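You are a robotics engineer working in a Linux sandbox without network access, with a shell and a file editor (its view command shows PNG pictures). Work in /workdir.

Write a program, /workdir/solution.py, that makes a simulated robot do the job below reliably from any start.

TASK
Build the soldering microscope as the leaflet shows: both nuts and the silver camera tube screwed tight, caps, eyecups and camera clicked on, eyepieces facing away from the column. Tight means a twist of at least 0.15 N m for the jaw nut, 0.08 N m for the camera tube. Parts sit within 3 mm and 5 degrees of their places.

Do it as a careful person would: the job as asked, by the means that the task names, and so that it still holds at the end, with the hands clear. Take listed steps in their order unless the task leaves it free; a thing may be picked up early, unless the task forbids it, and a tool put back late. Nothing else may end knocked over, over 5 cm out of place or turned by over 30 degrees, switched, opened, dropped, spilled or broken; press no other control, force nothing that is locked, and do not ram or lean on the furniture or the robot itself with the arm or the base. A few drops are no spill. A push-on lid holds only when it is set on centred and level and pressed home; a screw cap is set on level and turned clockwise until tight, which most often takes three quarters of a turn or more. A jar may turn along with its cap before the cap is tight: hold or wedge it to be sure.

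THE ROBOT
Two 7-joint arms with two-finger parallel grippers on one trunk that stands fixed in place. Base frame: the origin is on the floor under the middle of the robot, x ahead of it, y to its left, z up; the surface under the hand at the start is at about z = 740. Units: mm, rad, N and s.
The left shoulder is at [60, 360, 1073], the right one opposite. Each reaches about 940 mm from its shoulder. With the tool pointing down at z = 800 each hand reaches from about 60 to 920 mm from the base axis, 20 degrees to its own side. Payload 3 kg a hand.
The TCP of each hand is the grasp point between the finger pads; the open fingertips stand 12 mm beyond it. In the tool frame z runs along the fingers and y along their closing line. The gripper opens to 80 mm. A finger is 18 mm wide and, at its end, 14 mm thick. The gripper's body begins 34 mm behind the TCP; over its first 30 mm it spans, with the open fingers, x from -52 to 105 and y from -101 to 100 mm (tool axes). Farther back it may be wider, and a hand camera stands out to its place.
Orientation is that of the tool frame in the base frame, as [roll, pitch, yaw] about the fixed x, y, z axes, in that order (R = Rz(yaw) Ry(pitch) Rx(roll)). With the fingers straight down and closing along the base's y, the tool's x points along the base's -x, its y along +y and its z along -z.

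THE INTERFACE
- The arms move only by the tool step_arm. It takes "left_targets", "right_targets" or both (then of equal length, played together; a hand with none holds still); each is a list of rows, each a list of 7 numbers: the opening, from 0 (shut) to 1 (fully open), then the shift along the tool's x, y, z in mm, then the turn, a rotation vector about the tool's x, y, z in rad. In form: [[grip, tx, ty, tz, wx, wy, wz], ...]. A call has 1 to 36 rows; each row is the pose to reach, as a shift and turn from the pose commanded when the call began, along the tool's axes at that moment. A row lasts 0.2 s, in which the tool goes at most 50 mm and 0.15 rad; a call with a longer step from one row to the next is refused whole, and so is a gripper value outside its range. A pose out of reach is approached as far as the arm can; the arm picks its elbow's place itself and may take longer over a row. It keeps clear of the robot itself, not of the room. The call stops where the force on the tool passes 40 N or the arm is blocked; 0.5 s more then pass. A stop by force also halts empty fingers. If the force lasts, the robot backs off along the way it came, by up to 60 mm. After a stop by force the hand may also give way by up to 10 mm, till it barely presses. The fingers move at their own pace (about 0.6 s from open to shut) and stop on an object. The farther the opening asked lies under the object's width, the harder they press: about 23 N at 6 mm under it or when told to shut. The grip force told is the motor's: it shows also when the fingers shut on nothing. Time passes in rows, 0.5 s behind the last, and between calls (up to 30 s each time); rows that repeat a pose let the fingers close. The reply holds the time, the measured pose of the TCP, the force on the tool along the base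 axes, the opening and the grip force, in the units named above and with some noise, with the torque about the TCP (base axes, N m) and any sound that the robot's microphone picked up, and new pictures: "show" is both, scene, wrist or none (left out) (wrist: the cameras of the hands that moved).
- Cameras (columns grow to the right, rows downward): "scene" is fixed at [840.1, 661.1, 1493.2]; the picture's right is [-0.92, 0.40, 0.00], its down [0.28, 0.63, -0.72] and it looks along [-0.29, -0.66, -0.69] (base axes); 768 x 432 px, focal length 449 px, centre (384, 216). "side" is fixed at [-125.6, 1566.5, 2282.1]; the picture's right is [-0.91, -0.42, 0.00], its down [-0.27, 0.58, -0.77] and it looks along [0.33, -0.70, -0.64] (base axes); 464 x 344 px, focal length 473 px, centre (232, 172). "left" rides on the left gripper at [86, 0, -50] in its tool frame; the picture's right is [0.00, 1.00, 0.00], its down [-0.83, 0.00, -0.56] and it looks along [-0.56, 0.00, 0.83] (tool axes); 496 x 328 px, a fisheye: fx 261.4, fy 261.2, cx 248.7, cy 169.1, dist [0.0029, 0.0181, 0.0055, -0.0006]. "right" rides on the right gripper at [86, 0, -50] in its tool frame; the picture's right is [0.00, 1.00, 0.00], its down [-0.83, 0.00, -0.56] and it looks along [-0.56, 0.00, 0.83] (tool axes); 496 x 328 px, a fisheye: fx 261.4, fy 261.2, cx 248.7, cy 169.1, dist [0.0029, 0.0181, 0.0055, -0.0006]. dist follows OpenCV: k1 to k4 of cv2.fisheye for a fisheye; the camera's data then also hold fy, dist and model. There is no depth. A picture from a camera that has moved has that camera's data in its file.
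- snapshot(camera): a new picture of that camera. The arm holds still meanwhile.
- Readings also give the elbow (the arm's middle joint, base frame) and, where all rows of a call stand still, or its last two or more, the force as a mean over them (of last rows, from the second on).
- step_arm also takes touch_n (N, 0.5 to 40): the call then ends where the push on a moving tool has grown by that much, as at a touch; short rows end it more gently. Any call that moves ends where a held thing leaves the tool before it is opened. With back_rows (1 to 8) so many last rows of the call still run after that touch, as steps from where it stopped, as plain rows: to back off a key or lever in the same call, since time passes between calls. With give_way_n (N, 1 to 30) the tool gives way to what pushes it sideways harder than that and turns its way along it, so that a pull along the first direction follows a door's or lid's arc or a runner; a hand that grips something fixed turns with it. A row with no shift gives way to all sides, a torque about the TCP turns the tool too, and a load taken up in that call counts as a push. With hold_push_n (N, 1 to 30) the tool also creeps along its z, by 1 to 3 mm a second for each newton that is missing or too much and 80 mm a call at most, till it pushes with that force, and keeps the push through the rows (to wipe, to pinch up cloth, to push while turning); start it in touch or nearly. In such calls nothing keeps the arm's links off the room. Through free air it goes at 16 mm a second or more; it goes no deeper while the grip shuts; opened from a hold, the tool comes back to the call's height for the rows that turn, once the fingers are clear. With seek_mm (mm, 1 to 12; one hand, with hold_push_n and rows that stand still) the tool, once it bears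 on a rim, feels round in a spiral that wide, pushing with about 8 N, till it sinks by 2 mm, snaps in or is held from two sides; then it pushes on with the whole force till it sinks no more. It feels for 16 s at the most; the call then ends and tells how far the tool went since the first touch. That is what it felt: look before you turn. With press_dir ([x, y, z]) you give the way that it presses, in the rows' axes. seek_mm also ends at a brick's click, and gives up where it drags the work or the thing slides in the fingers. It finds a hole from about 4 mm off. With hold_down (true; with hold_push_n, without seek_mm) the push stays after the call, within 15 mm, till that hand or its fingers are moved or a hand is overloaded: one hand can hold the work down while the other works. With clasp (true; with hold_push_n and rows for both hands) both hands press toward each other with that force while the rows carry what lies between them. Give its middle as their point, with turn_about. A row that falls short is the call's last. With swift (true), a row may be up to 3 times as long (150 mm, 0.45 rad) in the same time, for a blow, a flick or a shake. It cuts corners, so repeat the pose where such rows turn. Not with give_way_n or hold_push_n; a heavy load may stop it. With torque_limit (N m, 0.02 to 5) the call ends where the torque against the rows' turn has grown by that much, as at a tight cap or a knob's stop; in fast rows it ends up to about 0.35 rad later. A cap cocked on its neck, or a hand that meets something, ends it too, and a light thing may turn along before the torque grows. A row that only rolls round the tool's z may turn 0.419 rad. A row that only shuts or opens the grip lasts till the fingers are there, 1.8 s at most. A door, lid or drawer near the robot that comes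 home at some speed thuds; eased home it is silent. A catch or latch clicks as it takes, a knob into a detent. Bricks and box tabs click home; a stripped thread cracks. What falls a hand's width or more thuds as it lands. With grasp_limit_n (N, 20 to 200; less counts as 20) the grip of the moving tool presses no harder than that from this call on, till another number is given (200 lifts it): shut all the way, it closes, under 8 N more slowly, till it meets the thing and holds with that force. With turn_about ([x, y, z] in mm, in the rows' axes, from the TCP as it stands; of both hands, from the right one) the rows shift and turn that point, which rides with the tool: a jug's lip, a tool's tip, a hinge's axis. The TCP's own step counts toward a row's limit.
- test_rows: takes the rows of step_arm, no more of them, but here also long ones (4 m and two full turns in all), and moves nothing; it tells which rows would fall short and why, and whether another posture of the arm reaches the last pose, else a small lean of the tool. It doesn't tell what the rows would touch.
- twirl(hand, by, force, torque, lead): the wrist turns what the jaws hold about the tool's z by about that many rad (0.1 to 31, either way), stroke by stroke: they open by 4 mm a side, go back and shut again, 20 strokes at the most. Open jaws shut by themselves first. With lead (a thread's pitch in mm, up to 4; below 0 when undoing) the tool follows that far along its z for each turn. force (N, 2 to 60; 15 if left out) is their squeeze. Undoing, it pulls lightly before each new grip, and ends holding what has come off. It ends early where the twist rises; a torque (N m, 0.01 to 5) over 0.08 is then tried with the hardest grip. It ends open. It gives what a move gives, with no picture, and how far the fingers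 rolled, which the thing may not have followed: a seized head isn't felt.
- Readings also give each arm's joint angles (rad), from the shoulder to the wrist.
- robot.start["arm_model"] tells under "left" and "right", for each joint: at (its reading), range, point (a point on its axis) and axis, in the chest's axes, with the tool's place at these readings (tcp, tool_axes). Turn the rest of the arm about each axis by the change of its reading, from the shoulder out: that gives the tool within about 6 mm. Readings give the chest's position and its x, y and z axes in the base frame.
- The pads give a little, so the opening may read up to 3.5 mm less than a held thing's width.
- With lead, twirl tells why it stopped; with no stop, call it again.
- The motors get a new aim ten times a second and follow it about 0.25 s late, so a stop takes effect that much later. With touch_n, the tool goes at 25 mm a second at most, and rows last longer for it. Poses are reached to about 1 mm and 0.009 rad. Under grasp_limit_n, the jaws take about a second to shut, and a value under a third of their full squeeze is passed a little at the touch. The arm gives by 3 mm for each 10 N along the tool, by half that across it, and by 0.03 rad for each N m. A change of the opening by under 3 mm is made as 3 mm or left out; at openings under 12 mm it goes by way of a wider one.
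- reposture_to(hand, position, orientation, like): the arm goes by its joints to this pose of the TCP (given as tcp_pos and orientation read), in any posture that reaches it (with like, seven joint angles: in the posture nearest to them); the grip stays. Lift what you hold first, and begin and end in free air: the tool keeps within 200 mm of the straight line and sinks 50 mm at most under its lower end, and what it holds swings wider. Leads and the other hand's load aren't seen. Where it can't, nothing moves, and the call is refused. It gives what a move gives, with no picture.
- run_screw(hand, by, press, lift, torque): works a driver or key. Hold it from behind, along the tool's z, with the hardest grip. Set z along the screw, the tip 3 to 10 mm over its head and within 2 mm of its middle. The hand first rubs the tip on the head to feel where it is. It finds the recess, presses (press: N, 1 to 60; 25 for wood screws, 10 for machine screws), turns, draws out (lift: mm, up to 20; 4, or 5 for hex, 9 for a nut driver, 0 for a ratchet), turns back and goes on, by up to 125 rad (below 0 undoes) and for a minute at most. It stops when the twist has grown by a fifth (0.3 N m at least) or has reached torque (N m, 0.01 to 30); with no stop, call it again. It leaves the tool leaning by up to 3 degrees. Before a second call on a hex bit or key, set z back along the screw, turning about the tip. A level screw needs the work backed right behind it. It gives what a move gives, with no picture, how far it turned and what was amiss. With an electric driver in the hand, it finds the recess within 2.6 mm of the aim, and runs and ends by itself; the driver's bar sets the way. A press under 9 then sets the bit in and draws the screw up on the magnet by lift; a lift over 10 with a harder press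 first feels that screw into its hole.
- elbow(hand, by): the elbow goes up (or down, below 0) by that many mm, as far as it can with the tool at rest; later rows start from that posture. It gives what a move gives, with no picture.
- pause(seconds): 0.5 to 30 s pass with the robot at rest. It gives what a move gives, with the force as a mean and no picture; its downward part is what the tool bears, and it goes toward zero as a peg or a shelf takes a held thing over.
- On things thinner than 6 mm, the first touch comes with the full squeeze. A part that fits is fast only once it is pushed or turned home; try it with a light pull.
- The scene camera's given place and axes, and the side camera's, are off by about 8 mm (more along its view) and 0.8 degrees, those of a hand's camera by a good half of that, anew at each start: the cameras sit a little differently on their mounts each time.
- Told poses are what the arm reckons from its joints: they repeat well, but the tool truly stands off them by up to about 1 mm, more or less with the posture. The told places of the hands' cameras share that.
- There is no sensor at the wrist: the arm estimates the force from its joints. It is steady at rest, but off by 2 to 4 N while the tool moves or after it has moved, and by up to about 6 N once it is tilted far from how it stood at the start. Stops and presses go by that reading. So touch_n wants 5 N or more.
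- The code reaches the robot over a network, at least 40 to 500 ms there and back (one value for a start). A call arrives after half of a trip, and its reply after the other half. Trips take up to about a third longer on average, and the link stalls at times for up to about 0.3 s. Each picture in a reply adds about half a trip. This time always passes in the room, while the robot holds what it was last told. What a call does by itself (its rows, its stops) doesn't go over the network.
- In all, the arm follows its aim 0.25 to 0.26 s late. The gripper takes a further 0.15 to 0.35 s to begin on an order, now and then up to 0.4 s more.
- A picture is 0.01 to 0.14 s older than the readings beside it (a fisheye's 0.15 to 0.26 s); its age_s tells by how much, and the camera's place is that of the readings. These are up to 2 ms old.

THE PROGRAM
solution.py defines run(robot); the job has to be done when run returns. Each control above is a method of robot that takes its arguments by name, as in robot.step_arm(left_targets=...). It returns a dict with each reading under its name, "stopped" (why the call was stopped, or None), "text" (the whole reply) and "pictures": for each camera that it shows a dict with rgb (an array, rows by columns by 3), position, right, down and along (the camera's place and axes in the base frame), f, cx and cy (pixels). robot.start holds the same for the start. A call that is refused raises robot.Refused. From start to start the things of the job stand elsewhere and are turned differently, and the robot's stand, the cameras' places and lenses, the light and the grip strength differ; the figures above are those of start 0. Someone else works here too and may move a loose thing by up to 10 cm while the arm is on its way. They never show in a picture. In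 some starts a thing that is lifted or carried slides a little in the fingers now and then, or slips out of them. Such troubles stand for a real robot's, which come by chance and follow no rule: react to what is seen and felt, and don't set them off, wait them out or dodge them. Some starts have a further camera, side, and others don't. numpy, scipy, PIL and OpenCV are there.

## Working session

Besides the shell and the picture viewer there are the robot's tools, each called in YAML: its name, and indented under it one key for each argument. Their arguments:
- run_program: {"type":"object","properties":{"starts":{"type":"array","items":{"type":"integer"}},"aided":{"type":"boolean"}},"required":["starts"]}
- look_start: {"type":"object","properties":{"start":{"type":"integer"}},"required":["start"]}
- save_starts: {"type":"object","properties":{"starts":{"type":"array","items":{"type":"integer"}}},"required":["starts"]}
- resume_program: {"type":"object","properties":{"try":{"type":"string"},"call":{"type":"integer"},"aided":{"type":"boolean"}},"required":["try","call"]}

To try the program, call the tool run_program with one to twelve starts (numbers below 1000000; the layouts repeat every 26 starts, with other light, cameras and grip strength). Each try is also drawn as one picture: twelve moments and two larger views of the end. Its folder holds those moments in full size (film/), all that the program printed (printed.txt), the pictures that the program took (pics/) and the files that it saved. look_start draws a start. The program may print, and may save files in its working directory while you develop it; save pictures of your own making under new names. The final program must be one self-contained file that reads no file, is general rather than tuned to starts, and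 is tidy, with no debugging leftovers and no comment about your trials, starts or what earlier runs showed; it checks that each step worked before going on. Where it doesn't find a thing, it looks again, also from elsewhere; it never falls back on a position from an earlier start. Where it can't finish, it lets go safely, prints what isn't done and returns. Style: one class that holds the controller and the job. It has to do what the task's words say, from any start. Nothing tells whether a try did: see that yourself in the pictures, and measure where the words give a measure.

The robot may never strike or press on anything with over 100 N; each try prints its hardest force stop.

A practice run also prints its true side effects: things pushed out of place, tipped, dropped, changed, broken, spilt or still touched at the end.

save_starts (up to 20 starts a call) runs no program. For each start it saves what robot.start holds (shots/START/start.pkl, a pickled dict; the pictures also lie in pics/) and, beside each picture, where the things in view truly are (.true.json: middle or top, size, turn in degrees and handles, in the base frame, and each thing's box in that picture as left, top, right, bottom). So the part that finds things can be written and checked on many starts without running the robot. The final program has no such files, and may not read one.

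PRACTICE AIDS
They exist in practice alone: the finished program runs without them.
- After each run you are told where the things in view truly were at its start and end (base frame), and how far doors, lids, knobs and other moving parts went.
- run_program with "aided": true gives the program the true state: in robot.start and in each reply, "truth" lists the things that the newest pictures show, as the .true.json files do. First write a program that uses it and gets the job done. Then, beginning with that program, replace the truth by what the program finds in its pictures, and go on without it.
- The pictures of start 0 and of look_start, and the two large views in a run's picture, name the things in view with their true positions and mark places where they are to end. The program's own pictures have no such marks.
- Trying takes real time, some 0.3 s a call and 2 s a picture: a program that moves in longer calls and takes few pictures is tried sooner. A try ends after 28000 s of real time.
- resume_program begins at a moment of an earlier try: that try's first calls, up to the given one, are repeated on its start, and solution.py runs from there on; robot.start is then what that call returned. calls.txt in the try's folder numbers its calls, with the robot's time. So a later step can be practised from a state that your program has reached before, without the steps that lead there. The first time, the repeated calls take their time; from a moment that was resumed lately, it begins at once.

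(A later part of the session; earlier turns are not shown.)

```bash
cd /workdir && cat dev/j3_plan.py dev/j4_hands.py
```

```text
    # ------------------------------------------------------------ choosing a grasp

    def stances(self, hand, grip, poses, way, scene, shape=join()):
        """The cheapest of the part's poses for a hand with that grip, which comes and goes by a way.

        The part's shape is given where it may itself be in the way of the open hand.
        """
        body, fingers = hand_points(opening_for(grip))
        best = SimpleNamespace(cost=np.inf)
        for T in poses:
            tool = T @ grip.T
            lowest = min(apply(tool, body)[:, 2].min(), apply(tool, fingers)[:, 2].min())
            if tool[2, 2] > 0.3 or lowest < TABLE_Z or not len(arm_postures(self.arms[hand], tool, 0.1)):
                continue
            path = np.array([shifted(tool, way * share) for share in (0, 0.07, 0.2, 0.45, 0.7, 1)])
            scene_now = join(scene, self.arms[hand].pedestal, placed(shape, T))
            body_gap = carried_clearance(body, path, scene_now).min()
            finger_gap = carried_clearance(fingers, path[:4], scene_now).min()
            cost = (max(22 - body_gap, 0) ** 2 / 150 + max(5 - finger_gap, 0) ** 2 / 15
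                    + 0.75 * angle_between(way, -tool[:3, 2]) ** 2)
            if body_gap < 2.5 or finger_gap < 0.5 or cost > best.cost:
                continue
            low_cost, low = self.posture(hand, tool, scene, pull=0.02)
            if cost + low_cost < best.cost:
                high_cost, high = self.posture(hand, path[-1], scene, low, 1.0)
                cost += max(low_cost, (low_cost + high_cost) / 2)
                if cost < best.cost:
                    best = SimpleNamespace(cost=cost, hand=hand, grip=grip, T=T, way=way, high=path[-1], q=high)
        return best

    def best_stance(self, options, poses, way, scene):
        """The cheapest hand and grip for a part that stays where it is."""
        return min((self.stances(hand, grip, poses, way, scene) for grip in options for hand in HANDS),
                   key=lambda stance: stance.cost)

    def plan(self, things, goals, way, away=(), most=MOST_AWKWARD, enough=0.0):
        """The cheapest choice of a thing, a hand and a grip to take it to one of the goal poses, or
        one that is cheap enough, if there is one with some other things out of the way."""
        best = SimpleNamespace(cost=most, thing=None)
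        for thing in things:
            scene, lift = self.scene(thing, *away), HOVER * UP if thing.lift is None else thing.lift
            shape = SHAPES[thing.kind] if thing.down else join()
            for grip in sorted(grips_for(thing), key=lambda grip: grip.cost + grip.tilt ** 2):
                starts = grasp_poses(thing, grip.skew)
                for hand in HANDS if max(grip.cost + 0.4, enough) < best.cost else ():
                    take = self.stances(hand, grip, starts, lift, scene, shape)
                    if grip.cost + take.cost < best.cost:
                        put = self.stances(hand, grip, goals, way, scene, shape)
                        cost = grip.cost + take.cost + put.cost
                        if cost < best.cost:
                            best = SimpleNamespace(cost=cost, thing=thing, take=take, put=put)
        return best if best.thing else None

    def roomy_places(self, thing):
        """The places on the bench where a hand has most room, also once the microscope stands."""
        grid = bench_grid((self.bounds[0] + 45, 760, -400, 400), 15).reshape(-1, 3)
        scene = join(self.scene(thing)[1:], *microscope(self.built["base"].T))
        room = np.minimum(distances(scene, grid + 5 * UP) + 65,
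                          distances(scene[tops(scene) > TABLE_Z + 36], grid + 36 * UP)).clip(0, 140)
        room -= 0.1 * abs(grid[:, 0] - 560) + 0.03 * np.linalg.norm(grid - thing.T[:3, 3], axis=1)
        for _ in range(5):
            place = grid[room.argmax()]
            room[np.linalg.norm(grid - place, axis=1) < 70] = -1e3
            yield place

    def rests(self, thing, place, down):
        """The part as it might lie at a place, in each turn for which there is room."""
        way, scene = lie(thing.kind, down), self.scene(thing)[1:]
        for yaw in np.arange(0, 2 * PI / way.turns, PI / 4) if way.turns else [0]:
            there = SimpleNamespace(kind=thing.kind, T=pose(*place, yaw) @ way.rest, lift=None, down=down)
            if distances(scene, surface_points(solids_of(there), 15)).min() > 20:
                yield there

    def plan_aside(self, thing, away=(), goals=None, way=None):
        """A plan that takes a part to a roomy place, and to one from where it can go on to the goals.

        A fallen part is stood up, or else laid so that it can be stood up or go on from there.
        A squat one may be let go at a lean, from which it settles.
        """
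        def poses(things, leans):
            return [leaning(thing.kind, T, lean) for there in things for T in grasp_poses(there) for lean in leans]

        def onward(there):
            return (self.plan([there], goals, way, [thing], MOST_AWKWARD, 5) or there.down not in (None, FOOT)
                    and self.plan([there], poses(standing, tips), HOVER * UP, [thing], MOST_AWKWARD, 5))

        upright = [] if thing.kind in ("head", "board") else [FOOT if KIT[thing.kind].rack else None]
        tips = (0, -0.3, 0.3) if thing.down and thing.kind in SQUAT else (0,)
        others = [down for down in FALLS[thing.kind][0] if thing.down and goals and down[2] <= thing.down[2] < 0.9]
        others = FALLS[thing.kind][0][:1] if thing.down == TOP and goals else others
        for down in upright + others:
            for place in self.roomy_places(thing):
                standing = [there for first in upright for there in self.rests(thing, place, first)]
                rests = [there for there in self.rests(thing, place, down) if goals is None or onward(there)]
                plan = rests and self.plan([thing], poses(rests, tips), HOVER * UP, away, MOST_AWKWARD + 3)
                if plan:
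                    return plan

    def loose(self, kind=None):
        return [thing for thing in self.things
                if thing.kind in GRIPS and thing.support is None and kind in (None, thing.kind)]

    def set_aside(self, thing, goals=None, way=None, keep=()):
        """Moves a part to a roomy place, or else the neighbour that is in the way of it."""
        def gap(other):
            return distances(solids_of(other), thing.T[:3, 3])

        keep = [thing, *keep]
        neighbours = sorted((other for other in self.loose() if other.kind not in ("head", "board")
                             and gap(other) < 170 and not any(other is kept for kept in keep)),
                            key=lambda other: (other.kind == "column", gap(other)))
        plan = self.plan_aside(thing, (), goals, way)
        if plan:
            return self.carry(plan)
        for count, neighbour in enumerate(neighbours, 1):
            away = neighbours[:count]
            if goals and self.plan([thing], goals, way, away) or self.plan_aside(thing, away, goals, way):
                return self.set_aside(neighbour, keep=keep)
        raise RuntimeError(f"no hand can get at the {thing.kind}")

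    def cost_by_then(self, thing, step):
        """How awkward a loose part will be to take at its step, if the microscope is near it by then."""
        before = STEPS[:STEPS.index(step)]
        grown = join(*microscope(self.built["base"].T)[:len(before) + 1])
        if KIT[thing.kind].rack or distances(grown, thing.T[:3, 3]) > 220:
            return 0.0
        gone = [other for earlier in before for other in self.loose(earlier.kind)]
        scene, cost = join(self.scene(thing, *gone), grown), np.inf
        for grip, hand in product(GRIPS[thing.kind], HANDS):
            if cost > 3:
                stance = self.stances(hand, grip, grasp_poses(thing, grip.skew), HOVER * UP, scene)
                cost = min(cost, grip.cost + stance.cost)
        return cost

    def make_room(self):
        """Sets aside the parts that will be hard to take once the microscope has grown."""
        for step in STEPS:
            self.account_for_parts()
            for thing in self.loose(step.kind):
                cost = self.cost_by_then(thing, step)
                plan = cost > 3 and self.plan_aside(thing)
                if plan and plan.cost < cost - 1:
                    self.carry(plan)

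    # ------------------------------------------------------------ close looks

    def with_load(self, view):
        thing = self.held[view.hand]
        if thing is None:
            return view
        return changed_view(view, placed(SHAPES[thing.kind], view.tool @ thing.in_hand))

    def sight(self, things, views, doubt, axes, start=np.eye(4)):
        """Fits things to the views as one body. Its pose is the move that corrects them."""
        return fit(join(*map(solids_of, things)), start, doubt,
                   [self.with_load(view) for view in views], self.scene(*things), axes)

    def carried_by(self, root):
        """A thing and all that is built on it."""
        return [root, *[t for thing in self.things if thing.support is root for t in self.carried_by(thing)]]

    def move(self, root, T):
        for thing in self.carried_by(root):
            thing.T = rigid(T @ thing.T)

    def locate(self, thing, views, doubt, axes=None, needed=FAINT):
        """Corrects a thing's pose by close views. Tells whether they show it."""
        item = self.sight([thing], views, doubt, thing.T if axes is None else axes)
        if item.support > needed:
            self.move(thing, item.T)
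        return item.support > needed

    def body_of(self, thing):
        """The head, which turns in its seat, if the thing is built on it, and else the base."""
        return thing if thing.kind in ("head", "base") else self.body_of(thing.support)

    def near(self, support, mouth):
        """The things that are fast to a support round a place."""
        return [thing for thing in self.carried_by(self.body_of(support))
                if distances(solids_of(thing), mouth[:3, 3]) < 40]

    def locate_work(self, support, mouth, views):
        """Corrects the pose of all that is fast to a support by how it looks round a place."""
        body = self.body_of(support)
        if body.kind == "head":
            doubt, axes = [1.5, 1.5, 0.8, 0.008, 0.008, 0.05], body.T @ pose(z=80)
        else:
            lean = 0.008 if "column" in self.built else 0.001
            doubt, axes = [1.5, 1.5, 0.8, lean, lean, 0.01], mouth
        item = self.sight(self.near(support, mouth), views, doubt, axes)
        if item.support > FAINT:
            self.move(body, item.T)
        return item.support > FAINT

    def look_round(self, hand, things, mouth):
        """A view from where the tool is, and the two nearby that best fix things round a place."""
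        first, scene = self.look(hand), self.obstacles(hand)
        solids, others = join(*map(solids_of, things)), self.scene(*things)
        points, start, q = self.riding_points(hand), self.aim[hand], self.joints(hand)
        across = unit(start[:3, 1] - mouth[:3, 2] * (start[:3, 1] @ mouth[:3, 2]))
        options = []
        for sideways in (-55, -20, 20, 55):
            for ahead in (-60, -30, 0, 30, 60):
                T = shifted(start, sideways * across + ahead * np.cross(across, mouth[:3, 2]))
                if carried_clearance(points, np.array([T, (T + start) / 2]), scene).min() > 12:
                    view = changed_view(self.with_load(first), join(), T @ inverse(start))
                    options.append((T, information(view, solids, others, mouth)))
        known = np.diag(np.array([2, 2, 1, 0.01, 0.01, 0.01]) ** -2.0)
        known += information(self.with_load(first), solids, others, mouth)
        views, usual = [first], self.posture(hand, start, scene, q, 3.0)[0]
        while options and len(views) < 3:
            best = np.argmin([np.linalg.inv(known + gain)[:2, :2].trace() for _, gain in options])
            T, gain = options.pop(best)
            if self.posture(hand, T, scene, q, 3.0)[0] < usual + 1.5:
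                if len(views) > 1 and carried_clearance(points, (T + self.aim[hand])[None] / 2, scene)[0] < 12:
                    self.glide(hand, start)
                views.append(self.look(hand, T))
                known += gain
                options = [option for option in options if np.linalg.norm(option[0] - T) > 38]
        self.glide(hand, start)
        return views

    def holds(self, hand):
        """Whether the opening fits the part. A rubber cup gives way, so there it tells nothing."""
        thing = self.held[hand]
        return thing.kind == "cup" or -4 < self.now[hand + "_grip_width"] - thing.origin.grip.width < 3

    def gauge(self, hand, views):
        """Corrects how the thing sits in the fingers: as before, or slid a little or far.

        Tells whether it has slid. A squeezed cup looks like a round one in a narrowed picture.
        """
        def trial(shift, lean, slide=np.eye(4)):
            doubt = [shift, 0.4, shift, 0.006, lean, 0.006]
            return fit(SHAPES[thing.kind], tool @ slide @ before, doubt, riding, join(), tool)

        thing, tool, before = self.held[hand], views[-1].tool, self.held[hand].in_hand
        if not self.holds(hand):
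            raise RuntimeError(f"the {thing.kind} is not held")
        riding = [changed_view(view, self.scene(), tool @ inverse(view.tool)) for view in views]
        for view in riding if thing.kind == "cup" else ():
            view.focal = view.focal * [self.now[hand + "_grip_width"] / thing.origin.grip.width, 1]
        best = trial(0.2, 0.012)
        for item in (trial(2.5, 0.06), trial(6.0, 0.15)):
            if item.support > FAINT and evidence(item) > 1.15 * evidence(best):
                best = item
        if best.support < 0.35:
            item = max((trial(3.0, 0.08, pose(x, 0, z, pitch=lean))
                        for x, z, lean in product((-8, 0, 8), (0, 9, 18), (-0.27, 0, 0.27))), key=evidence)
            if item.support > FAINT and evidence(item) > 1.4 * evidence(best):
                best = item
        if best.support > HINT:
            thing.in_hand = inverse(tool) @ best.T
        slide = to_twist(inverse(before) @ thing.in_hand)
        return np.linalg.norm(slide[:3]) > 1.0 or np.linalg.norm(slide[3:]) > 0.025

    # ------------------------------------------------------------ taking and putting

    def grasp(self, hand, T, grip):
        """Goes down on a part at that pose and shuts the fingers."""
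        goal = T @ grip.T
        self.glide(hand, goal, step=5, touch_n=8)
        if np.linalg.norm(self.tool(hand)[:3, 3] - goal[:3, 3]) > 3:
            raise RuntimeError("the fingers met something")
        self.glide(hand, opening=grip.width - SQUEEZE)

    def pick(self, plan):
        thing, stance = plan.thing, plan.take
        hand, turn = stance.hand, inverse(thing.T) @ stance.T
        upright = KIT[thing.kind].turns == 0 and abs(thing.T[2, 2]) > 0.7
        self.reach_for(stance)
        doubt, views = level_doubt(3, 1e-4 if upright else 0.05, 0.7, 0.03 if thing.down else 1e-4), []
        for height in (stance.way, 25 * unit(stance.way)):
            views.append(self.look(hand, shifted(thing.T @ turn @ stance.grip.T, height)))
            place = thing.T[:3, 3]
            if not self.locate(thing, views[-1:], doubt, pose(*place)):
                self.forget(thing, place)
                raise RuntimeError(f"the {thing.kind} is not where it was")
        if np.linalg.norm(thing.T[:3, 3] - place) < 3:
            self.locate(thing, views, doubt, pose(*place))
        stance.T = thing.T @ turn
        self.grasp(hand, stance.T, stance.grip)
        thing.origin, thing.in_hand = stance, inverse(self.tool(hand)) @ stance.T
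        thing.in_hand[1, 3] = 0
        self.held[hand] = thing
        if not self.holds(hand):
            raise RuntimeError(f"the {thing.kind} is not in the fingers")
        self.back_off(hand)
        self.gauge(hand, [self.look(hand)])

    def ease_off(self, hand, way):
        """Draws back till the tool no longer pushes along a way."""
        push = max(-way @ self.now[hand + "_wrist_force"], 0)
        self.glide(hand, shifted(self.aim[hand], -way * GIVE * push), step=3, rest=1)
        self.aim[hand] = self.tool(hand)

    def press(self, hand, way, force, **options):
        """Pushes along a way with a force, and eases off again."""
        self.glide(hand, rest=4, hold_push_n=force, press_dir=(way @ self.aim[hand][:3, :3]).tolist(), **options)
        self.ease_off(hand, way)

    def press_home(self, hand, way):
        """Pushes harder and harder till there is a click. Tells whether there was one."""
        start = self.tool(hand)[:3, 3]
        for force in (12, 18, 24, 30):
            if not self.clicked() and (self.tool(hand)[:3, 3] - start) @ way < 8:
                self.press(hand, way, force)
        return self.clicked()

    def clicked(self):
        return any("snap" in sound or "click" in sound for sound in self.sounds)

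    def lower(self, hand, T, depth):
        """Brings the held part straight to a pose, feeling its way closely over the last so many mm."""
        goal, way = T @ inverse(self.held[hand].in_hand), unit(self.stance[hand].way)
        if not self.glide(hand, shifted(goal, way * (depth + 3)), step=5, rest=1, touch_n=10):
            return
        goal = self.aim[hand] @ inverse(self.tool(hand)) @ goal
        legs = [(depth - 8, 1.5, 7), (8, 5, 9)] if depth > 22 else []
        for height, pace, force in [*legs, (-3, 1.5, 7)]:
            if not self.glide(hand, shifted(goal, way * height), step=pace, touch_n=force):
                break

    def line_up(self, hand, T):
        """Brings the held part to a pose, and looks till it has stopped sliding in the fingers."""
        for _ in range(4):
            if not self.gauge(hand, [self.look(hand, T @ inverse(self.held[hand].in_hand))]):
                break

    def release(self, hand, T):
        """Lets go of the part, which is then at that pose, and draws back."""
        thing, self.held[hand] = self.held[hand], None
        thing.T = T
        self.glide(hand, opening=opening_for(self.stance[hand].grip))
        self.back_off(hand)

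    def set_down(self, stance):
        hand, thing = stance.hand, self.held[stance.hand]
        self.reach_for(stance)
        self.line_up(hand, shifted(stance.T, stance.way))
        self.lower(hand, stance.T, 35)
        self.ease_off(hand, -unit(stance.way))
        self.release(hand, stance.T)

    def carry(self, plan):
        """Takes a part to another place on the bench."""
        self.pick(plan)
        self.set_down(plan.put)
        plan.thing.lift = None
        if plan.thing.down or plan.thing.kind == "column":
            self.forget(plan.thing, apply(plan.put.T, SHAPES[plan.thing.kind]["T"][:, :3, 3].mean(0)))

    def insert(self, hand, step, seat, stray):
        """Lines the held part up with its seat, straying so far, and puts it in. Tells whether it went in.

        Where it stops short it may have slid in the fingers. On the rim it then feels for the
        opening, and further in it is set straight and pushed on.
        """
        def mouth():
            return support.T @ seat @ pose(z=step.lead)

        def offset():
            return inverse(support.T @ seat) @ self.tool(hand) @ thing.in_hand

        def is_in():
            return self.clicked() or offset()[2, 3] - step.thread < np.clip(step.lead / 4, 2.5, 7) + 2 * step.click

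        thing, support = self.held[hand], self.built[step.support]
        views = self.look_round(hand, self.near(support, mouth()), mouth())
        self.gauge(hand, views)
        self.locate_work(support, mouth(), views)
        self.locate(support, views, [0.5, 0.5, 0.3, 0.004, 0.004, 0.008 if KIT[support.kind].turns else 1e-4], mouth())
        way, seat = mouth()[:3, 2], seat @ pose(*self.chance.normal(0, stray, 2))
        self.stance[hand].way = way * np.linalg.norm(self.stance[hand].way)
        self.line_up(hand, mouth() @ pose(z=12))
        self.sounds = []
        self.lower(hand, support.T @ seat @ pose(z=step.thread), step.lead - step.thread)
        self.ease_off(hand, -way)
        for force in (8, 12, 18):
            if is_in() or self.gauge(hand, [self.look(hand)]) and is_in():
                break
            height = offset()[2, 3]
            if height > step.lead - 3 and force > 8:
                break
            if height > step.lead - 3:
                self.press(hand, -way, force, seek_mm=3)
            else:
                straight = support.T @ seat @ pose(*apply(offset(), (step.lead - height) / 2 * UP)[:2], height)
                goal = straight @ inverse(thing.in_hand)
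                self.glide(hand, goal, step=1.0, touch_n=force)
                self.glide(hand, shifted(goal, -way * (height - step.thread + 3)), step=3, touch_n=force)
                self.ease_off(hand, -way)
        if not is_in():
            return False
        thing.fast = step.click and self.press_home(hand, -way)
        return True

    def put(self, plan, step):
        thing, support, hand = plan.thing, self.built[step.support], plan.put.hand
        seat = inverse(support.T) @ plan.put.T
        self.reach_for(plan.put)
        for stray in (0, 0, 0.5, 0.7):
            if self.insert(hand, step, seat, stray):
                break
            self.back_off(hand)
        else:
            raise RuntimeError("it does not go on")
        thing.down = None
        seat, thing.lift = step.seat @ pose(z=step.thread), plan.put.way
        self.release(hand, support.T @ seat)
        views = self.look_round(hand, [thing], thing.T)
        self.locate_work(support, thing.T, views)
        thing.T = support.T @ seat
        doubt = [1.5, 1.5, 2, 0.015, 0.015, 0.02 if KIT[thing.kind].turns else 1e-4]
        if not self.locate(thing, views, doubt, needed=HINT):
            self.forget(thing, thing.T[:3, 3])
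            raise RuntimeError("it has not stayed in its place")
        off = to_twist(inverse(support.T @ seat) @ thing.T)
        self.note("off", step.name, off * [1, 1, 1, 57, 57, 57])
        if not thing.fast and (np.linalg.norm(off[:3]) > 3 + 1.5 * step.click or np.linalg.norm(off[3:]) > 5 * DEG):
            raise RuntimeError("it does not sit right")
        thing.T = thing.T @ pose(z=-off[2])
        thing.support = support
        self.built[step.name] = thing
```

```bash
cd /workdir && cat dev/j5_screw.py dev/j6_job.py dev/log.py dev/aid.py dev/r1.py dev/r2.py; cat tools/feas.py tools/feas2.py tools/mock.py tools/plan2.py
```

```text
    # ------------------------------------------------------------ screwing, pressing and straightening

    def offset(self, step):
        """The shift and turn by which a built part is off its seat."""
        return to_twist(inverse(self.built[step.support].T @ step.seat) @ self.built[step.name].T)

    def come_over(self, step, options, turns, height):
        """Takes a hand over a built part with one of these grips, and looks where the part is now.

        Returns the stance and the part's pose, as it is to be held, on its support.
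        """
        thing, support = self.built[step.name], self.built[step.support]
        seats = [support.T @ step.seat @ pose(z=height) @ turn for turn in turns]
        stance = self.best_stance(options, seats, 55 * seats[0][:3, 2], self.scene(thing))
        if stance.cost > MOST_AWKWARD:
            raise RuntimeError(f"no hand can get at the {step.name}")
        seat = inverse(support.T) @ stance.T
        self.reach_for(stance)
        self.locate_work(support, thing.T, self.look_round(stance.hand, self.near(support, thing.T), thing.T))
        return stance, seat

    def free_turns(self, hand, T, grip, scene, most):
        """The angles, at most so far apart, between which a hand can turn a part about its z."""
        body, fingers = hand_points(opening_for(grip))
        ends = []
        for sign in (-1, 1):
            angle, q = 0.0, self.joints(hand)
            usual = self.posture(hand, T @ grip.T, scene, q, 1.0)[0]
            while abs(angle) < most:
                tool = T @ pose(yaw=angle + 0.1 * sign) @ grip.T
                cost, q = self.posture(hand, tool, scene, q, 1.0)
                if (cost > usual + 1 or carried_clearance(body, tool[None], scene)[0] < 8
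                        or carried_clearance(fingers, tool[None], scene)[0] < 0.5):
                    break
                angle += 0.1 * sign
            ends.append(angle)
        if ends[1] - ends[0] <= most:
            return ends
        middle = np.clip(0, ends[0] + most / 2, ends[1] - most / 2)
        return middle - most / 2, middle + most / 2

    def stroke(self, step, hand, grip, T, start, angle, **options):
        """Grips a part at that pose, turns it clockwise and lets go. Tells whether it turned freely."""
        self.glide(hand, T @ pose(yaw=start) @ grip.T)
        self.glide(hand, opening=grip.width - SQUEEZE)
        if self.now[hand + "_grip_width"] < grip.width - 4:
            self.forget(self.built.pop(step.name), T[:3, 3])
            raise RuntimeError("it has come off its stud")
        free = self.glide(hand, T @ pose(yaw=start - angle) @ grip.T, **options)
        twist = self.now[hand + "_ft_torque"][2]
        self.glide(hand, opening=opening_for(grip))
        self.note("stroke", round(angle, 1), free, round(twist - self.now[hand + "_ft_torque"][2], 2))
        return free

    def screw(self, step):
        """Turns a part down its thread stroke by stroke, till it takes its torque twice running.

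        The last strokes are short, and on the tube the pads then lie across the way in which the
        head, which is loose in the objective, drags it along. The arm springs back from a stop,
        so a plain stroke comes last.
        """
        thing, support = self.built[step.name], self.built[step.support]
        height = np.clip(self.offset(step)[2], 0, step.thread)
        height = step.thread if height > step.thread - 1.5 else height
        turns = [pose(), pose(yaw=PI)] if step.kind == "tube" else symmetries(step.kind)
        stance, seat = self.come_over(step, GRIPS[step.kind], turns, height)
        hand, grip, T = stance.hand, stance.grip, support.T @ seat
        self.glide(hand, T @ pose(z=20) @ grip.T)
        self.glide(hand, T @ grip.T, step=5, touch_n=8)
        low, high = self.free_turns(hand, T, grip, self.scene(thing), 2.8)
        if high - low < 0.3:
            raise RuntimeError("there is no room to turn it")
        self.note("screw", hand, grip.tilt / DEG, round(low, 1), round(high, 1), height)
        left, stops = 2 * PI * height, 0
        while stops < 3 and left > -12:
            angle = min(max(left - 1.5, 0.4), high - low)
            limit = {"torque_limit": step.torque + (0.06 if left > -6 else 0.03)} if left < 1.9 and stops < 2 else {}
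            T = support.T @ seat @ pose(z=max(left, 0) / (2 * PI) - height)
            free = self.stroke(step, hand, grip, T, np.clip(angle / 2, low + angle, high), angle, **limit)
            stops = 0 if free and stops < 2 else stops + 1
            left -= angle
        self.note("SCREWED", step.name, stops, round(left, 1))
        thing.T, thing.fast = support.T @ step.seat, stops == 3
        self.glide(hand, opening=grip.width + 4 * JAW_PLAY if step.kind == "tube" else None)
        self.back_off(hand)
        if step.kind == "tube":
            self.locate_head(hand)
        if not thing.fast:
            self.locate(thing, self.look_round(hand, [thing], thing.T), [1, 1, 3, 0.01, 0.01, 1e-4])
            raise RuntimeError("it does not get tight")

    def push_home(self, step):
        """Presses a part with the fingertips till it clicks."""
        thing, support = self.built[step.name], self.built[step.support]
        stance, seat = self.come_over(step, PUSHES[step.kind], symmetries(step.kind), 0)
        hand, T = stance.hand, support.T @ seat
        self.glide(hand, T @ pose(z=9) @ stance.grip.T, step=15)
        self.sounds = []
        self.glide(hand, T @ pose(z=-3) @ stance.grip.T, step=1.5, touch_n=7)
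        thing.fast = self.press_home(hand, -T[:3, 2])
        self.back_off(hand)
        if not thing.fast:
            thing.support = None
            del self.built[step.name]
            raise RuntimeError("it does not click")

    def head_error(self):
        return wrap(heading(self.built["base"].T) - heading(self.built["head"].T))

    def locate_head(self, hand):
        """Finds how far the head has been turned."""
        head = self.built["head"]
        group, top = self.carried_by(head), head.T @ pose(-20, 0, 100)
        views = self.look_round(hand, group, top)
        turns = [head.T @ pose(yaw=yaw) @ inverse(head.T) for yaw in np.arange(-96, 37, 12) * DEG]
        item = max((self.sight(group, views, [1, 1, 0.6, 0.008, 0.008, 0.1], head.T, turn) for turn in turns),
                   key=lambda item: item.support)
        if item.support < HINT:
            raise RuntimeError("the head is not seen")
        self.move(head, item.T)

    def head_handles(self):
        """The kind and pose of the outermost round thing on each eye tube."""
        for name, tube in zip(("first", "second"), EYE_TUBES):
            outer = self.built.get(name + " cup") or self.built.get(name + " eyepiece")
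            yield (outer.kind, outer.T) if outer else ("eyepiece", self.built["head"].T @ tube @ pose(z=-41))

    def straighten_head(self):
        """Turns the head till the eyepieces face away from the column."""
        head = self.built["head"]
        for _ in range(5):
            self.note("head error", round(self.head_error() / DEG, 1))
            if abs(self.head_error()) < 2 * DEG:
                return
            angle = np.clip(self.head_error(), -0.7, 0.7)
            turn, best = head.T @ pose(yaw=angle) @ inverse(head.T), SimpleNamespace(cost=MOST_AWKWARD)
            scene, rest = self.scene(), self.scene(*self.carried_by(head))
            for kind, T in self.head_handles():
                for hand, grip, spin in product(HANDS, GRIPS[kind], symmetries(kind)[::2]):
                    stance = self.stances(hand, grip, [T @ spin], 45 * T[:3, 2], scene)
                    if stance.cost < best.cost:
                        after = self.stances(hand, grip, [turn @ T @ spin], 45 * turn[:3, :3] @ T[:3, 2], rest)
                        stance.cost = max(stance.cost, after.cost)
                        best = min(best, stance, key=lambda stance: stance.cost)
            if best.cost == MOST_AWKWARD:
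                raise RuntimeError("no hand can get at the head")
            hand, hold = best.hand, inverse(head.T) @ best.T
            self.reach_for(best)
            self.locate_work(head, best.T, self.look_round(hand, self.carried_by(head), best.T))
            self.glide(hand, head.T @ hold @ pose(z=25) @ best.grip.T)
            self.grasp(hand, head.T @ hold, best.grip)
            angle = np.clip(self.head_error(), -0.7, 0.7)
            for share in np.linspace(0, 1, 2 + int(abs(angle) / 0.15))[1:]:
                self.glide(hand, head.T @ pose(yaw=share * angle) @ hold @ best.grip.T, step=4)
            self.move(head, head.T @ pose(yaw=angle) @ inverse(head.T))
            best.way = 45 * (head.T @ hold)[:3, 2]
            best.high = shifted(self.aim[hand], best.way)
            self.glide(hand, opening=opening_for(best.grip))
            self.back_off(hand)
            self.locate_head(hand)
        raise RuntimeError("the head does not stay straight")

    # ------------------------------------------------------------ the job

    def recover(self):
        """Brings the hands into free air, and puts back what they hold."""
        for hand in HANDS:
            thing, stance = self.held[hand], self.stance[hand]
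            if thing and (not self.holds(hand) or "left the tool" in self.now["text"]):
                self.held[hand] = None
                self.forget(thing, self.tool(hand)[:3, 3])
            if stance:
                if not self.held[hand] and self.opening[hand] < opening_for(stance.grip):
                    self.glide(hand, opening=opening_for(stance.grip))
                self.back_off(hand)
            if self.held[hand]:
                self.set_down(thing.origin)

    def persist(self, action, *arguments):
        """Tries an action again and again, each time from a safe state."""
        for tries_left in range(5, -1, -1):
            try:
                self.recover()
                return action(*arguments)
            except RuntimeError as trouble:
                self.note("TROUBLE", trouble)
                if not tries_left:
                    raise

    def prepare(self, step):
        """A plan for a step. Till there is one, the part or its neighbours are set aside."""
        for _ in range(6):
            self.account_for_parts()
            goal = self.built[step.support].T @ step.seat
            goals, axis = [goal @ turn for turn in symmetries(step.kind)], goal[:3, 2]
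            things = self.loose(step.kind)
            things = ([thing for thing in things if thing.lift is not None]
                      or [thing for thing in things if thing.down] or things)
            plan = things[0].down not in (None, FOOT) and self.plan_aside(things[0])
            if plan:
                self.carry(plan)
                continue
            for hover in (50, 27):
                plan = self.plan(things, goals, axis * (step.lead + hover))
                if plan:
                    return plan
            self.set_aside(things[0], goals, axis * (step.lead + hover))
        raise RuntimeError(f"no hand can bring the {step.name} to its place")

    def do(self, step):
        if step.name not in self.built:
            if step.kind in ("holder", "column", "arm", "head"):
                self.make_room()
            plan = self.prepare(step)
            self.pick(plan)
            self.put(plan, step)
        thing = self.built[step.name]
        if step.thread and not thing.fast:
            self.screw(step)
        if step.click and not thing.fast:
            self.push_home(step)
        if step is STEPS[-1]:
            self.locate_head(next(hand for hand in HANDS if self.stance[hand]))
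        if step.kind == "tube" or step is STEPS[-1]:
            self.straighten_head()

    def rest(self):
        for hand in HANDS:
            self.park(hand)

    def let_go(self, hand):
        """Sets what a hand holds down on whatever is under it."""
        self.glide(hand, shifted(self.aim[hand], UP * (TABLE_Z - self.aim[hand][2, 3])), step=5, touch_n=8)
        self.glide(hand, opening=FULLY_OPEN)
        self.glide(hand, shifted(self.aim[hand], HOVER * UP))

    def build(self):
        done = 0
        try:
            self.persist(self.survey)
            for step in STEPS:
                self.persist(self.do, step)
                done += 1
        except (RuntimeError, LookupError) as trouble:
            print(f"Stopped, as {trouble}. Not done: {', '.join(step.name for step in STEPS[done:])}.")
        try:
            self.persist(self.rest)
        except RuntimeError as trouble:
            print(f"The arms are not parked, as {trouble}.")
            for hand in filter(self.held.get, HANDS):
                with suppress(RuntimeError):
                    self.let_go(hand)


def run(robot):
    MicroscopeBuilder(robot).build()

# ---- practice only: logging and checkpoints
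import traceback,sys
REC=[]; TR=[]; NC=[0]; VERB=[False]; MB=MicroscopeBuilder; BRIEF=[]
def _t(line): open('trace.txt','a').write(line+'\n')
def _note(self,*a):
    line=' '.join(str(x) for x in a); _t('* '+line)
    if a[0] in('TROUBLE','ASIDE','SEARCH','SCREWED') or VERB[0]: BRIEF.append(f'#{NC[0]} '+line)
MB.note=_note
_call=MB.call
def _c(self,control,**o):
    try: r=_call(self,control,**o)
    finally: NC[0]+=1
    if 'truth' in r and r['pictures']: TR.append((NC[0],r['truth'],[(t.kind,t.T.copy(),next((h for h in HANDS if self.held[h] is t),None),getattr(t,'in_hand',None)) for t in self.things],{h:self.tool(h) for h in HANDS}))
    h=o.get('hand') or ('left' if 'left_targets' in o else 'right')
    if control!='snapshot':
        t=r['text']; extra=' | '.join(l for l in t.split('\n') if not l.startswith(('left_','right_','left joints','right joints','clock','chest','Picture','picture')) and l.strip())
        _t(f"  #{NC[0]} {control[:5]} {h[0]} {[k for k in o if k not in('hand','left_targets','right_targets','position','orientation','like')]} p={np.array(r[h+'_tcp_pos'])} F={np.array(r[h+'_wrist_force'])} Tz={r[h+'_ft_torque'][2]} w={r[h+'_grip_width']} g={r[h+'_finger_force']} t={r['clock']} {extra.replace('; the commanded pose now lies on the row'+chr(39)+'s line, as far along as the tool got','').replace('the force on the tool changed by as much as was asked','touch')[:400]}")
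        if 'heard' in extra and 'snap' not in extra: BRIEF.append(f'#{NC[0]} '+extra[extra.index('heard'):][:30])
    return r
MB.call=_c
_look=MB.look
def _l(self,hand,goal=None):
    v=_look(self,hand,goal); v.n=NC[0]; v.key=float(v.image[::37,::41].sum()); return v
MB.look=_l
_fit=fit
def fit(shape,T,doubt,views,scene,axes=None):
    it=_fit(shape,T,doubt,views,scene,axes); f=sys._getframe(1); loc=f.f_locals
    while f.f_code.co_name in('sight','<genexpr>','locate','trial'): f=f.f_back
    who=f.f_code.co_name
    if who not in('candidates','lost_candidates','leaning_fit') and not (who=='gauge' and doubt[0]==3 and it.support<0.4):
        kind=[k for k in SHAPES if SHAPES[k] is shape]; kind=kind[0] if kind else '+'.join(t.kind for t in loc.get('things',[]))
        REC.append(dict(who=who,kind=kind,shape=shape,T0=T,T=it.T,doubt=doubt,axes=axes,scene=scene,support=it.support,call=NC[0],views=[{k:x for k,x in vars(v).items() if k not in('image','layers')} for v in views]))
        _t(f"  [{len(REC)-1}] {who} {kind} sup {it.support:.2f} seen {it.seen:.0f} move {it.move*[1,1,1,57,57,57]} err {it.error[:3]}")
    return it
def _wrap(name,before=None,after=None):
    old=getattr(MB,name)
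    def new(self,*a,**k):
        if before: before(self,*a,**k)
        r=old(self,*a,**k)
        return after(self,r,*a,**k) if after else r
    setattr(MB,name,new)
def _cands(self,r,kind,*a):
    r=list(r)
    if kind not in self.lost or len(a)==3: _t(f'  cand {kind} '+' '.join(f'{i.T[0,3]:.0f},{i.T[1,3]:.0f},{i.T[2,3]-740:.0f}{"d"+str(i.down) if i.down else ""}:{i.support:.2f}/{i.seen:.0f}'.replace(', ',',') for i in sorted(r,key=lambda i:-i.rank)[:5]))
    return r
_wrap('candidates',after=_cands); _wrap('lost_candidates',after=_cands)
_wrap('pick',lambda b,p:b.note('pick',p.thing.kind,p.thing.T[:3,3],p.take.hand,round(p.take.grip.tilt/DEG),p.take.grip.T[:3,3],p.take.grip.skew,round(p.take.cost,1),round(p.put.cost,1)))
_wrap('set_down',lambda b,s:b.note('ASIDE',b.held[s.hand].kind,s.T[:2,3].round()))
_wrap('look_about',lambda b,p:b.note('SEARCH',[k for k in KIT if b.missing(k)],p[:2].round()))
_wrap('push_home',lambda b,s:b.note('TROUBLE push_home',s.name) or BRIEF.append(f'#{NC[0]} push_home {s.name}'))
_wrap('persist',lambda b,f,*a:save(b,a[0].name if a else f.__name__))
def _short(self,r,hand,step,seat,stray):
    self.note('inserted',r,to_twist(inverse(self.built[step.support].T@seat)@self.tool(hand)@self.held[hand].in_hand)*[1,1,1,57,57,57],self.sounds)
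    if not r: BRIEF.append(f'#{NC[0]} not in: {step.name}')
    return r
_wrap('insert',after=_short)
_gauge=MB.gauge
def _g(self,hand,views):
    t=self.held[hand]; a=t.in_hand.copy(); r=_gauge(self,hand,views); d=to_twist(t.in_hand@inverse(a))
    if np.linalg.norm(d[:3])>1 or np.linalg.norm(d[3:])>0.03: _t(f'* slid {t.kind} {(d*[1,1,1,57,57,57]).round(1)[[0,2,4]]}')
    if np.linalg.norm(d[:3])>5 or np.linalg.norm(d[3:])>0.1: BRIEF.append(f'#{NC[0]} slid {t.kind} {(d*[1,1,1,57,57,57]).round(0).astype(int)[[0,2,4]]}')
    return r
MB.gauge=_g
def save(b,name):
    pickle.dump(({k:v for k,v in vars(b).items() if k not in('robot',)}|{'now':{k:v for k,v in b.now.items() if k not in('pictures','truth')}},NC[0]),open(f'ck_{name.replace(" ","_")}.pkl','wb')); _t(f"== before {name} call {NC[0]} clock {b.now['clock']} cpu {time.process_time():.0f}")
def load(robot,path):
    b=MB.__new__(MB); d,NC[0]=pickle.load(open(path,'rb')); vars(b).update(d); b.robot=robot; b.now=d.get('now',{})|dict(robot.start); b.sounds=[]
    b.lost=d.get('lost',set())
    for t in b.things: t.down=getattr(t,'down',None)
    return b
def finish(b):
    save(b,'end'); pickle.dump(REC,open('rec.pkl','wb')); pickle.dump(TR,open('truth.pkl','wb')); open('brief.txt','w').write('; '.join(BRIEF)); print('; '.join(BRIEF)[-500:]); print('calls',NC[0],'clock',b.now['clock'],'cpu',round(time.process_time()))
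def guarded(b,f):
    try: f()
    except Exception: traceback.print_exc(file=sys.stdout)
    finish(b)
def run(robot):
    b=MB(robot); guarded(b,b.build)
def resume(robot,run,name,last=None):
    import glob
    b=load(robot,glob.glob(f'/workdir/runs/{run}_*')[0]+f'/ck_{name.replace(" ","_")}.pkl'); names=[s.name for s in STEPS]
    def go():
        for st in STEPS[names.index(name) if name in names else 0:names.index(last)+1 if last else None]: b.persist(b.do,st)
    guarded(b,go)

# ---- practice only
import pickle,json,time,os
np.set_printoptions(precision=2,suppress=True,linewidth=170)
def truth_things(things):
    out=[]
    for t in things:
        x,y,z=t['centre']; a=t['yaw']*DEG; T=pose(x,y,740,a); n=t['name']
        m={'microscope base':[('base',pose(yaw=PI/2))],'board holder':[('holder',pose())],'phone circuit board':[('board',pose(z=12)),('tray',pose())],
           'holder jaw':[('jaw',pose(4.4,yaw=PI))],'square column':[('column',pose(z=5)),('block',pose())],'height sleeve':[('sleeve',pose())],
           'focus arm':[('arm',pose(yaw=PI/2)@pose(61.5))],'ring light':[('ring',pose())],'objective lens':[('lens',pose())],
           'microscope head':[('head',pose(yaw=PI/2)@pose(11.3,0,4)),('stand',pose(yaw=PI/2)@pose(11.3))],'eyepiece':[('eyepiece',pose())],'jaw nut':[('nut',pose())],'column cap':[('cap',pose())]}.get(n,[])
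        out+=[SimpleNamespace(kind=k,T=T@o) for k,o in m]
    return out
def run(robot):
    b=load(robot,'/workdir/runs/028_start10/ck_sleeve.pkl'); h='left'; arm=b.arms[h]
    def go(q,tag):
        q=np.array(q); T=arm_links(arm,q)[2][0]
        try:
            r=b.call('reposture_to',hand=h,position=T[:3,3].tolist(),orientation=Rotation.from_matrix(T[:3,:3]).as_euler('xyz').tolist(),like=q.tolist()); print(tag,'ok',T[:3,3].round(),T[:3,2].round(1),r['stopped'],r['clock']); return True
        except RuntimeError as e: print(tag,'REFUSED',T[:3,3].round(),T[:3,2].round(1)); return False
    a=b.joints(h); c=np.array([0.62,0.67,-0.09,1.38,-1.71,0.44,-1.19]); up=np.array([0,-.3,0,0,0,0,0]); print(a)
    for s in (1,.8,.6,.4,.3,.2,.1):
        if go(a+s*(c-a),f'share {s}'): go(a,'  back'); break
    go(a+up,'up')
    for s in (1,.8,.6,.4,.3,.2,.1):
        if go(a+up+s*(c-a),f'up share {s}'): go(a+up,'  back'); break
    for s in np.linspace(0,1,11)[1:]: go(a+up+s*(c-a),f'steps {s:.1f}')
    go(c,'down')
def drop(b,t,rng,moving):
    plan=b.plan([t],grasp_poses(t),HOVER*UP)
    if not plan: print('no plan',t.kind,end='; '); return False
    b.pick(plan); h=plan.take.hand
    up=rng.uniform(10,100)+(30 if t.kind in('head','column') else 0); T=shifted(b.aim[h],up*UP); pts=b.riding_points(h); sc=b.obstacles(h)
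    for _ in range(50):
        a=rng.uniform(0,7); d=np.array([np.cos(a),np.sin(a),0])
        if carried_clearance(pts,np.array([shifted(T,d*k) for k in (0,40,80,120)]),sc).min()>10 and b.posture(h,shifted(T,d*120),sc,b.joints(h),3)[0]<3 and 330<(T[:3,3]+d*120)[0]<800: break
    else: moving=0
    b.glide(h,T); b.held[h]=None; b.opening[h]=min(80,plan.take.grip.width+10)
    b.glide(h,shifted(T,d*120*moving),step=30,rest=1); b.stance[h]=None
    b.forget(t,T[:3,3]+d*60*moving); return True
def run(robot):
    b=MB(robot); rng=np.random.default_rng(int(abs(robot.start['left_tcp_pos'][0])*10))
    def go():
        b.persist(b.survey); b.account_for_parts()
        kinds=['nut','cup','cap','jaw','camera','lens','ring','board','eyepiece','sleeve','tube','arm','column','head']
        for n,kind in enumerate(kinds):
            try:
                b.recover(); t=b.loose(kind)[0]; moving=int(rng.random()<0.6); b.note('DROP',kind,moving)
                if not drop(b,t,rng,moving): continue
                b.search(kind); t=b.things[-1] if b.things[-1].kind==kind else b.things[-2]
                print(f'{kind} m{moving} #{NC[0]} {t.down} {t.T[:3,3].round().astype(int)}',end='; ')
            except (RuntimeError,LookupError) as e:
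                print(kind,'FAILED',e,end='; ')
                if b.missing(kind): b.add(kind,pose(2000,0,0))
        for h in HANDS: b.park(h)
    _n=BRIEF; guarded(b,go)
# offline: chain of plans that brings a fallen part to its seat
import sys
exec(open('/workdir/tools/mock.py').read())
run=sys.argv[1]; rng=np.random.default_rng(int(sys.argv[2]))
for st in STEPS:
    if st.kind not in FALLS or st.name.startswith('second') or (len(sys.argv)>3 and st.kind not in sys.argv[3:]): continue
    for down in FALLS[st.kind][0]:
        b=from_ck(f'/workdir/runs/{run}/ck_{st.name.replace(" ","_")}.pkl'); out=[]; t0=time.time()
        t=b.loose(st.kind)[0]; w=lie(st.kind,down); old=t.T[:3,3].copy()
        for _ in range(200):
            t.T=pose(*(old[:2]+rng.normal(0,50,2)),TABLE_Z,rng.uniform(0,7))@w.rest
            if distances(b.scene(t)[1:],surface_points(solids_of(t),10)).min()>5 and t.T[0,3]>b.bounds[0]: break
        t.down=down
        def carry(p):
            u=p.thing; d=-p.put.T[2,:3]; opts=[None]+FALLS[u.kind][0]
            def miss(o):
                e=-KIT[u.kind].rest[2,:3] if o is None else np.array(o)
                return (abs(np.arccos(np.clip(d[2],-1,1))-np.arccos(unit(e)[2])) if KIT[u.kind].turns!=1 else angle_between(d,e))+0.01*(o is None and bool(KIT[u.kind].rack))
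            o=min(opts,key=miss); out.append(f'{u.kind if u is not t else ""}>{o} {p.cost:.1f}@{p.take.grip.tilt/DEG:.0f} lean{miss(o)/DEG:.0f}')
            R=lie(u.kind,o).rest; T=p.put.T
            if miss(o)>0.05:
                z=T[:3,2] if abs(T[2,2])<.7 else T[:3,0]; zr=R[:3,2] if abs(T[2,2])<.7 else R[:3,0]; T=pose(*T[:2,3],TABLE_Z,np.arctan2(z[1],z[0])-np.arctan2(zr[1],zr[0]))@R
            u.T,u.down=T,o
        b.carry=carry; b.account_for_parts=lambda:None
        try: p=b.prepare(st); out.append(f'SEAT {p.cost:.1f}@{p.take.grip.tilt/DEG:.0f}')
        except RuntimeError as e: out.append('FAIL')
        print(st.kind,down,' | '.join(out),round(time.time()-t0),flush=True)
import sys
exec(open('/workdir/tools/mock.py').read())
run=sys.argv[1]
for st in STEPS:
    if st.kind not in FALLS or st.name.startswith('second') or st.kind not in sys.argv[2:]: continue
    b=from_ck(f'/workdir/runs/{run}/ck_{st.name.replace(" ","_")}.pkl')
    for t in b.things: t.fallen=False
    t=b.loose(st.kind)[0]; goal=b.built[st.support].T@st.seat; goals=[goal@u for u in symmetries(st.kind)]; sc=b.scene(t); S=SHAPES[st.kind]
    G=FALLS[st.kind][1]; place=next(b.roomy_places(t)); print(st.kind,place)
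    def row(tag,poses,way):
        best={}
        for g in G:
            c=min(b.stances(h,g,poses,way,sc,S).cost for h in HANDS)+g.cost; k=round(g.tilt/DEG)
            if c<best.get(k,(99,))[0]: best[k]=(c,g.cost*6)
        print('  ',tag,' '.join(f'{k}:{c:.1f}' for k,(c,_) in sorted(best.items())),flush=True)
    row('seat',goals,goal[:3,2]*(st.lead+27))
    row('stand',[pose(*place,y)@u for y in ([0] if not KIT[st.kind].turns else np.arange(0,6.2,PI/4)) for u in symmetries(st.kind)],HOVER*UP)
    for down in FALLS[st.kind][0]:
        w=lie(st.kind,down); P=[]
        for y in np.arange(0,6.2,PI/4): P+=grasp_poses(SimpleNamespace(kind=st.kind,T=pose(*place,y)@w.rest),G[0])[::1 if KIT[st.kind].turns else 12]
        row(str(down),P,HOVER*UP)
exec(open('/workdir/tools/sv.py').read())
exec(compile(''.join(open(f).read() for f in sorted(glob.glob('/workdir/dev/j[0-9]_*.py'))),'jobs','exec'))
MicroscopeBuilder.note=lambda *a:None
def mock(s):
    f=f'/tmp/mock{s}.pkl'
    if s not in SV:
        return from_ck(sorted(f for k in (s,s+26,s+52,s+78) for f in glob.glob(f'/workdir/runs/*_start{k}/ck_holder.pkl')+glob.glob(f'/workdir/runs/*_start{k}/ck_make_room.pkl'))[-1])
    d=pickle.load(open(SV[s],'rb')); b=MicroscopeBuilder(SimpleNamespace(start=d['start'],Refused=KeyError))
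    if os.path.exists(f):
        b.things,b.built,b.room,b.bounds,b.mount,b.hints=pickle.load(open(f,'rb'))
    else:
        V,C,m,tr=load_survey(s); b.overview=lambda stray=0:list(V)
        def lf(h,*a):
            k=[i for i,v in enumerate(C) if v.hand==h]
            if not k: return []
            v=C.pop(k[0]); v.T=v.tool@b.mount[h]; return [v]
        b.look_from=lf
        t0=time.time(); b.survey(); print('survey',s,round(time.time()-t0),{k:np.round(b.hints[k])[:,:2].tolist() if b.hints[k] else [] for k in KIT if b.missing(k)})
        for t in b.things:
            ts=[u for u in tr if u.kind==t.kind]
            if ts:
                u=min(ts,key=lambda u:np.linalg.norm(u.T[:3,3]-t.T[:3,3])); e=np.linalg.norm(u.T[:2,3]-t.T[:2,3]); n=KIT[t.kind].turns if t.kind in KIT else 0
                a=wrap(heading(t.T)-heading(u.T),2*PI/n)/DEG if n else 0
                if e>2.5 or abs(a)>3: print('   off',t.kind,round(e,1),round(a))
        for u in tr:
            if u.kind in KIT and b.missing(u.kind) and all(np.linalg.norm(u.T[:2,3]-t.T[:2,3])>15 for t in b.things): b.add(u.kind,u.T)
        if b.missing('tube'):
            it=max(b.candidates('tube',V,b.bounds,{}),key=lambda i:i.support-1*(s==4 and i.T[0,3]<845)); b.add('tube',it.T@KIT['tube'].rest)
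        pickle.dump((b.things,b.built,b.room,b.bounds,b.mount,b.hints),open(f,'wb'))
    for h in HANDS: park_mock(b,h)
    return b
def from_ck(path,parked=True):
    b=MicroscopeBuilder.__new__(MicroscopeBuilder); d,_=pickle.load(open(path,'rb')); vars(b).update(d); b.now=d.get('now',{}); b.chance=np.random.default_rng(0); b.lost=d.get('lost',set())
    for t in b.things: t.down=getattr(t,'down',None)
    if parked:
        for h in HANDS: park_mock(b,h)
    return b
def park_mock(b,h):
    T=parking_pose(b.arms[h]); b.now[h+'_joint angles']=b.arms[h].at; b.now[h+'_joint angles']=b.posture(h,T,BENCH)[1]; b.now[h+'_grip_width']=50
    b.now[h+'_tcp_pos']=T[:3,3]; b.now[h+'_orientation']=Rotation.from_matrix(T[:3,:3]).as_euler('xyz')
exec(open('/workdir/tools/mock.py').read())
def dry(b,tag=''):
    t0=time.time(); out=[]
    def pick(p): b.last=p
    def set_down(st): out.append(f'ASIDE({b.last.thing.kind} {b.last.take.hand[0]}{b.last.take.grip.tilt/DEG:.0f} {b.last.cost:.1f}>{st.T[0,3]:.0f},{st.T[1,3]:.0f})'); b.last.thing.T=st.T
    b.pick,b.set_down,b.account_for_parts=pick,set_down,lambda:None
    try:
        for st in STEPS:
            if st.name in b.built: continue
            if st.kind in ("holder", "column", "arm", "head"): b.make_room(); out.append('|')
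            p=b.prepare(st); t=p.thing; t.T=b.built[st.support].T@st.seat; g=p.take.grip
            if p.cost>3: out.append(f'{st.kind}:{p.take.hand[0]}{g.tilt/DEG:.0f},{p.take.cost:.1f}+{p.put.cost:.1f}'+' skew'*(g.skew!=0))
            t.support=b.built[st.support]; b.built[st.name]=t
    except RuntimeError as e: out.append('FAIL '+str(e))
    print(tag,round(time.time()-t0),' '.join(out),flush=True)
if __name__=='__main__':
    for f in sys.argv[1:]: dry(from_ck(f),f)
```

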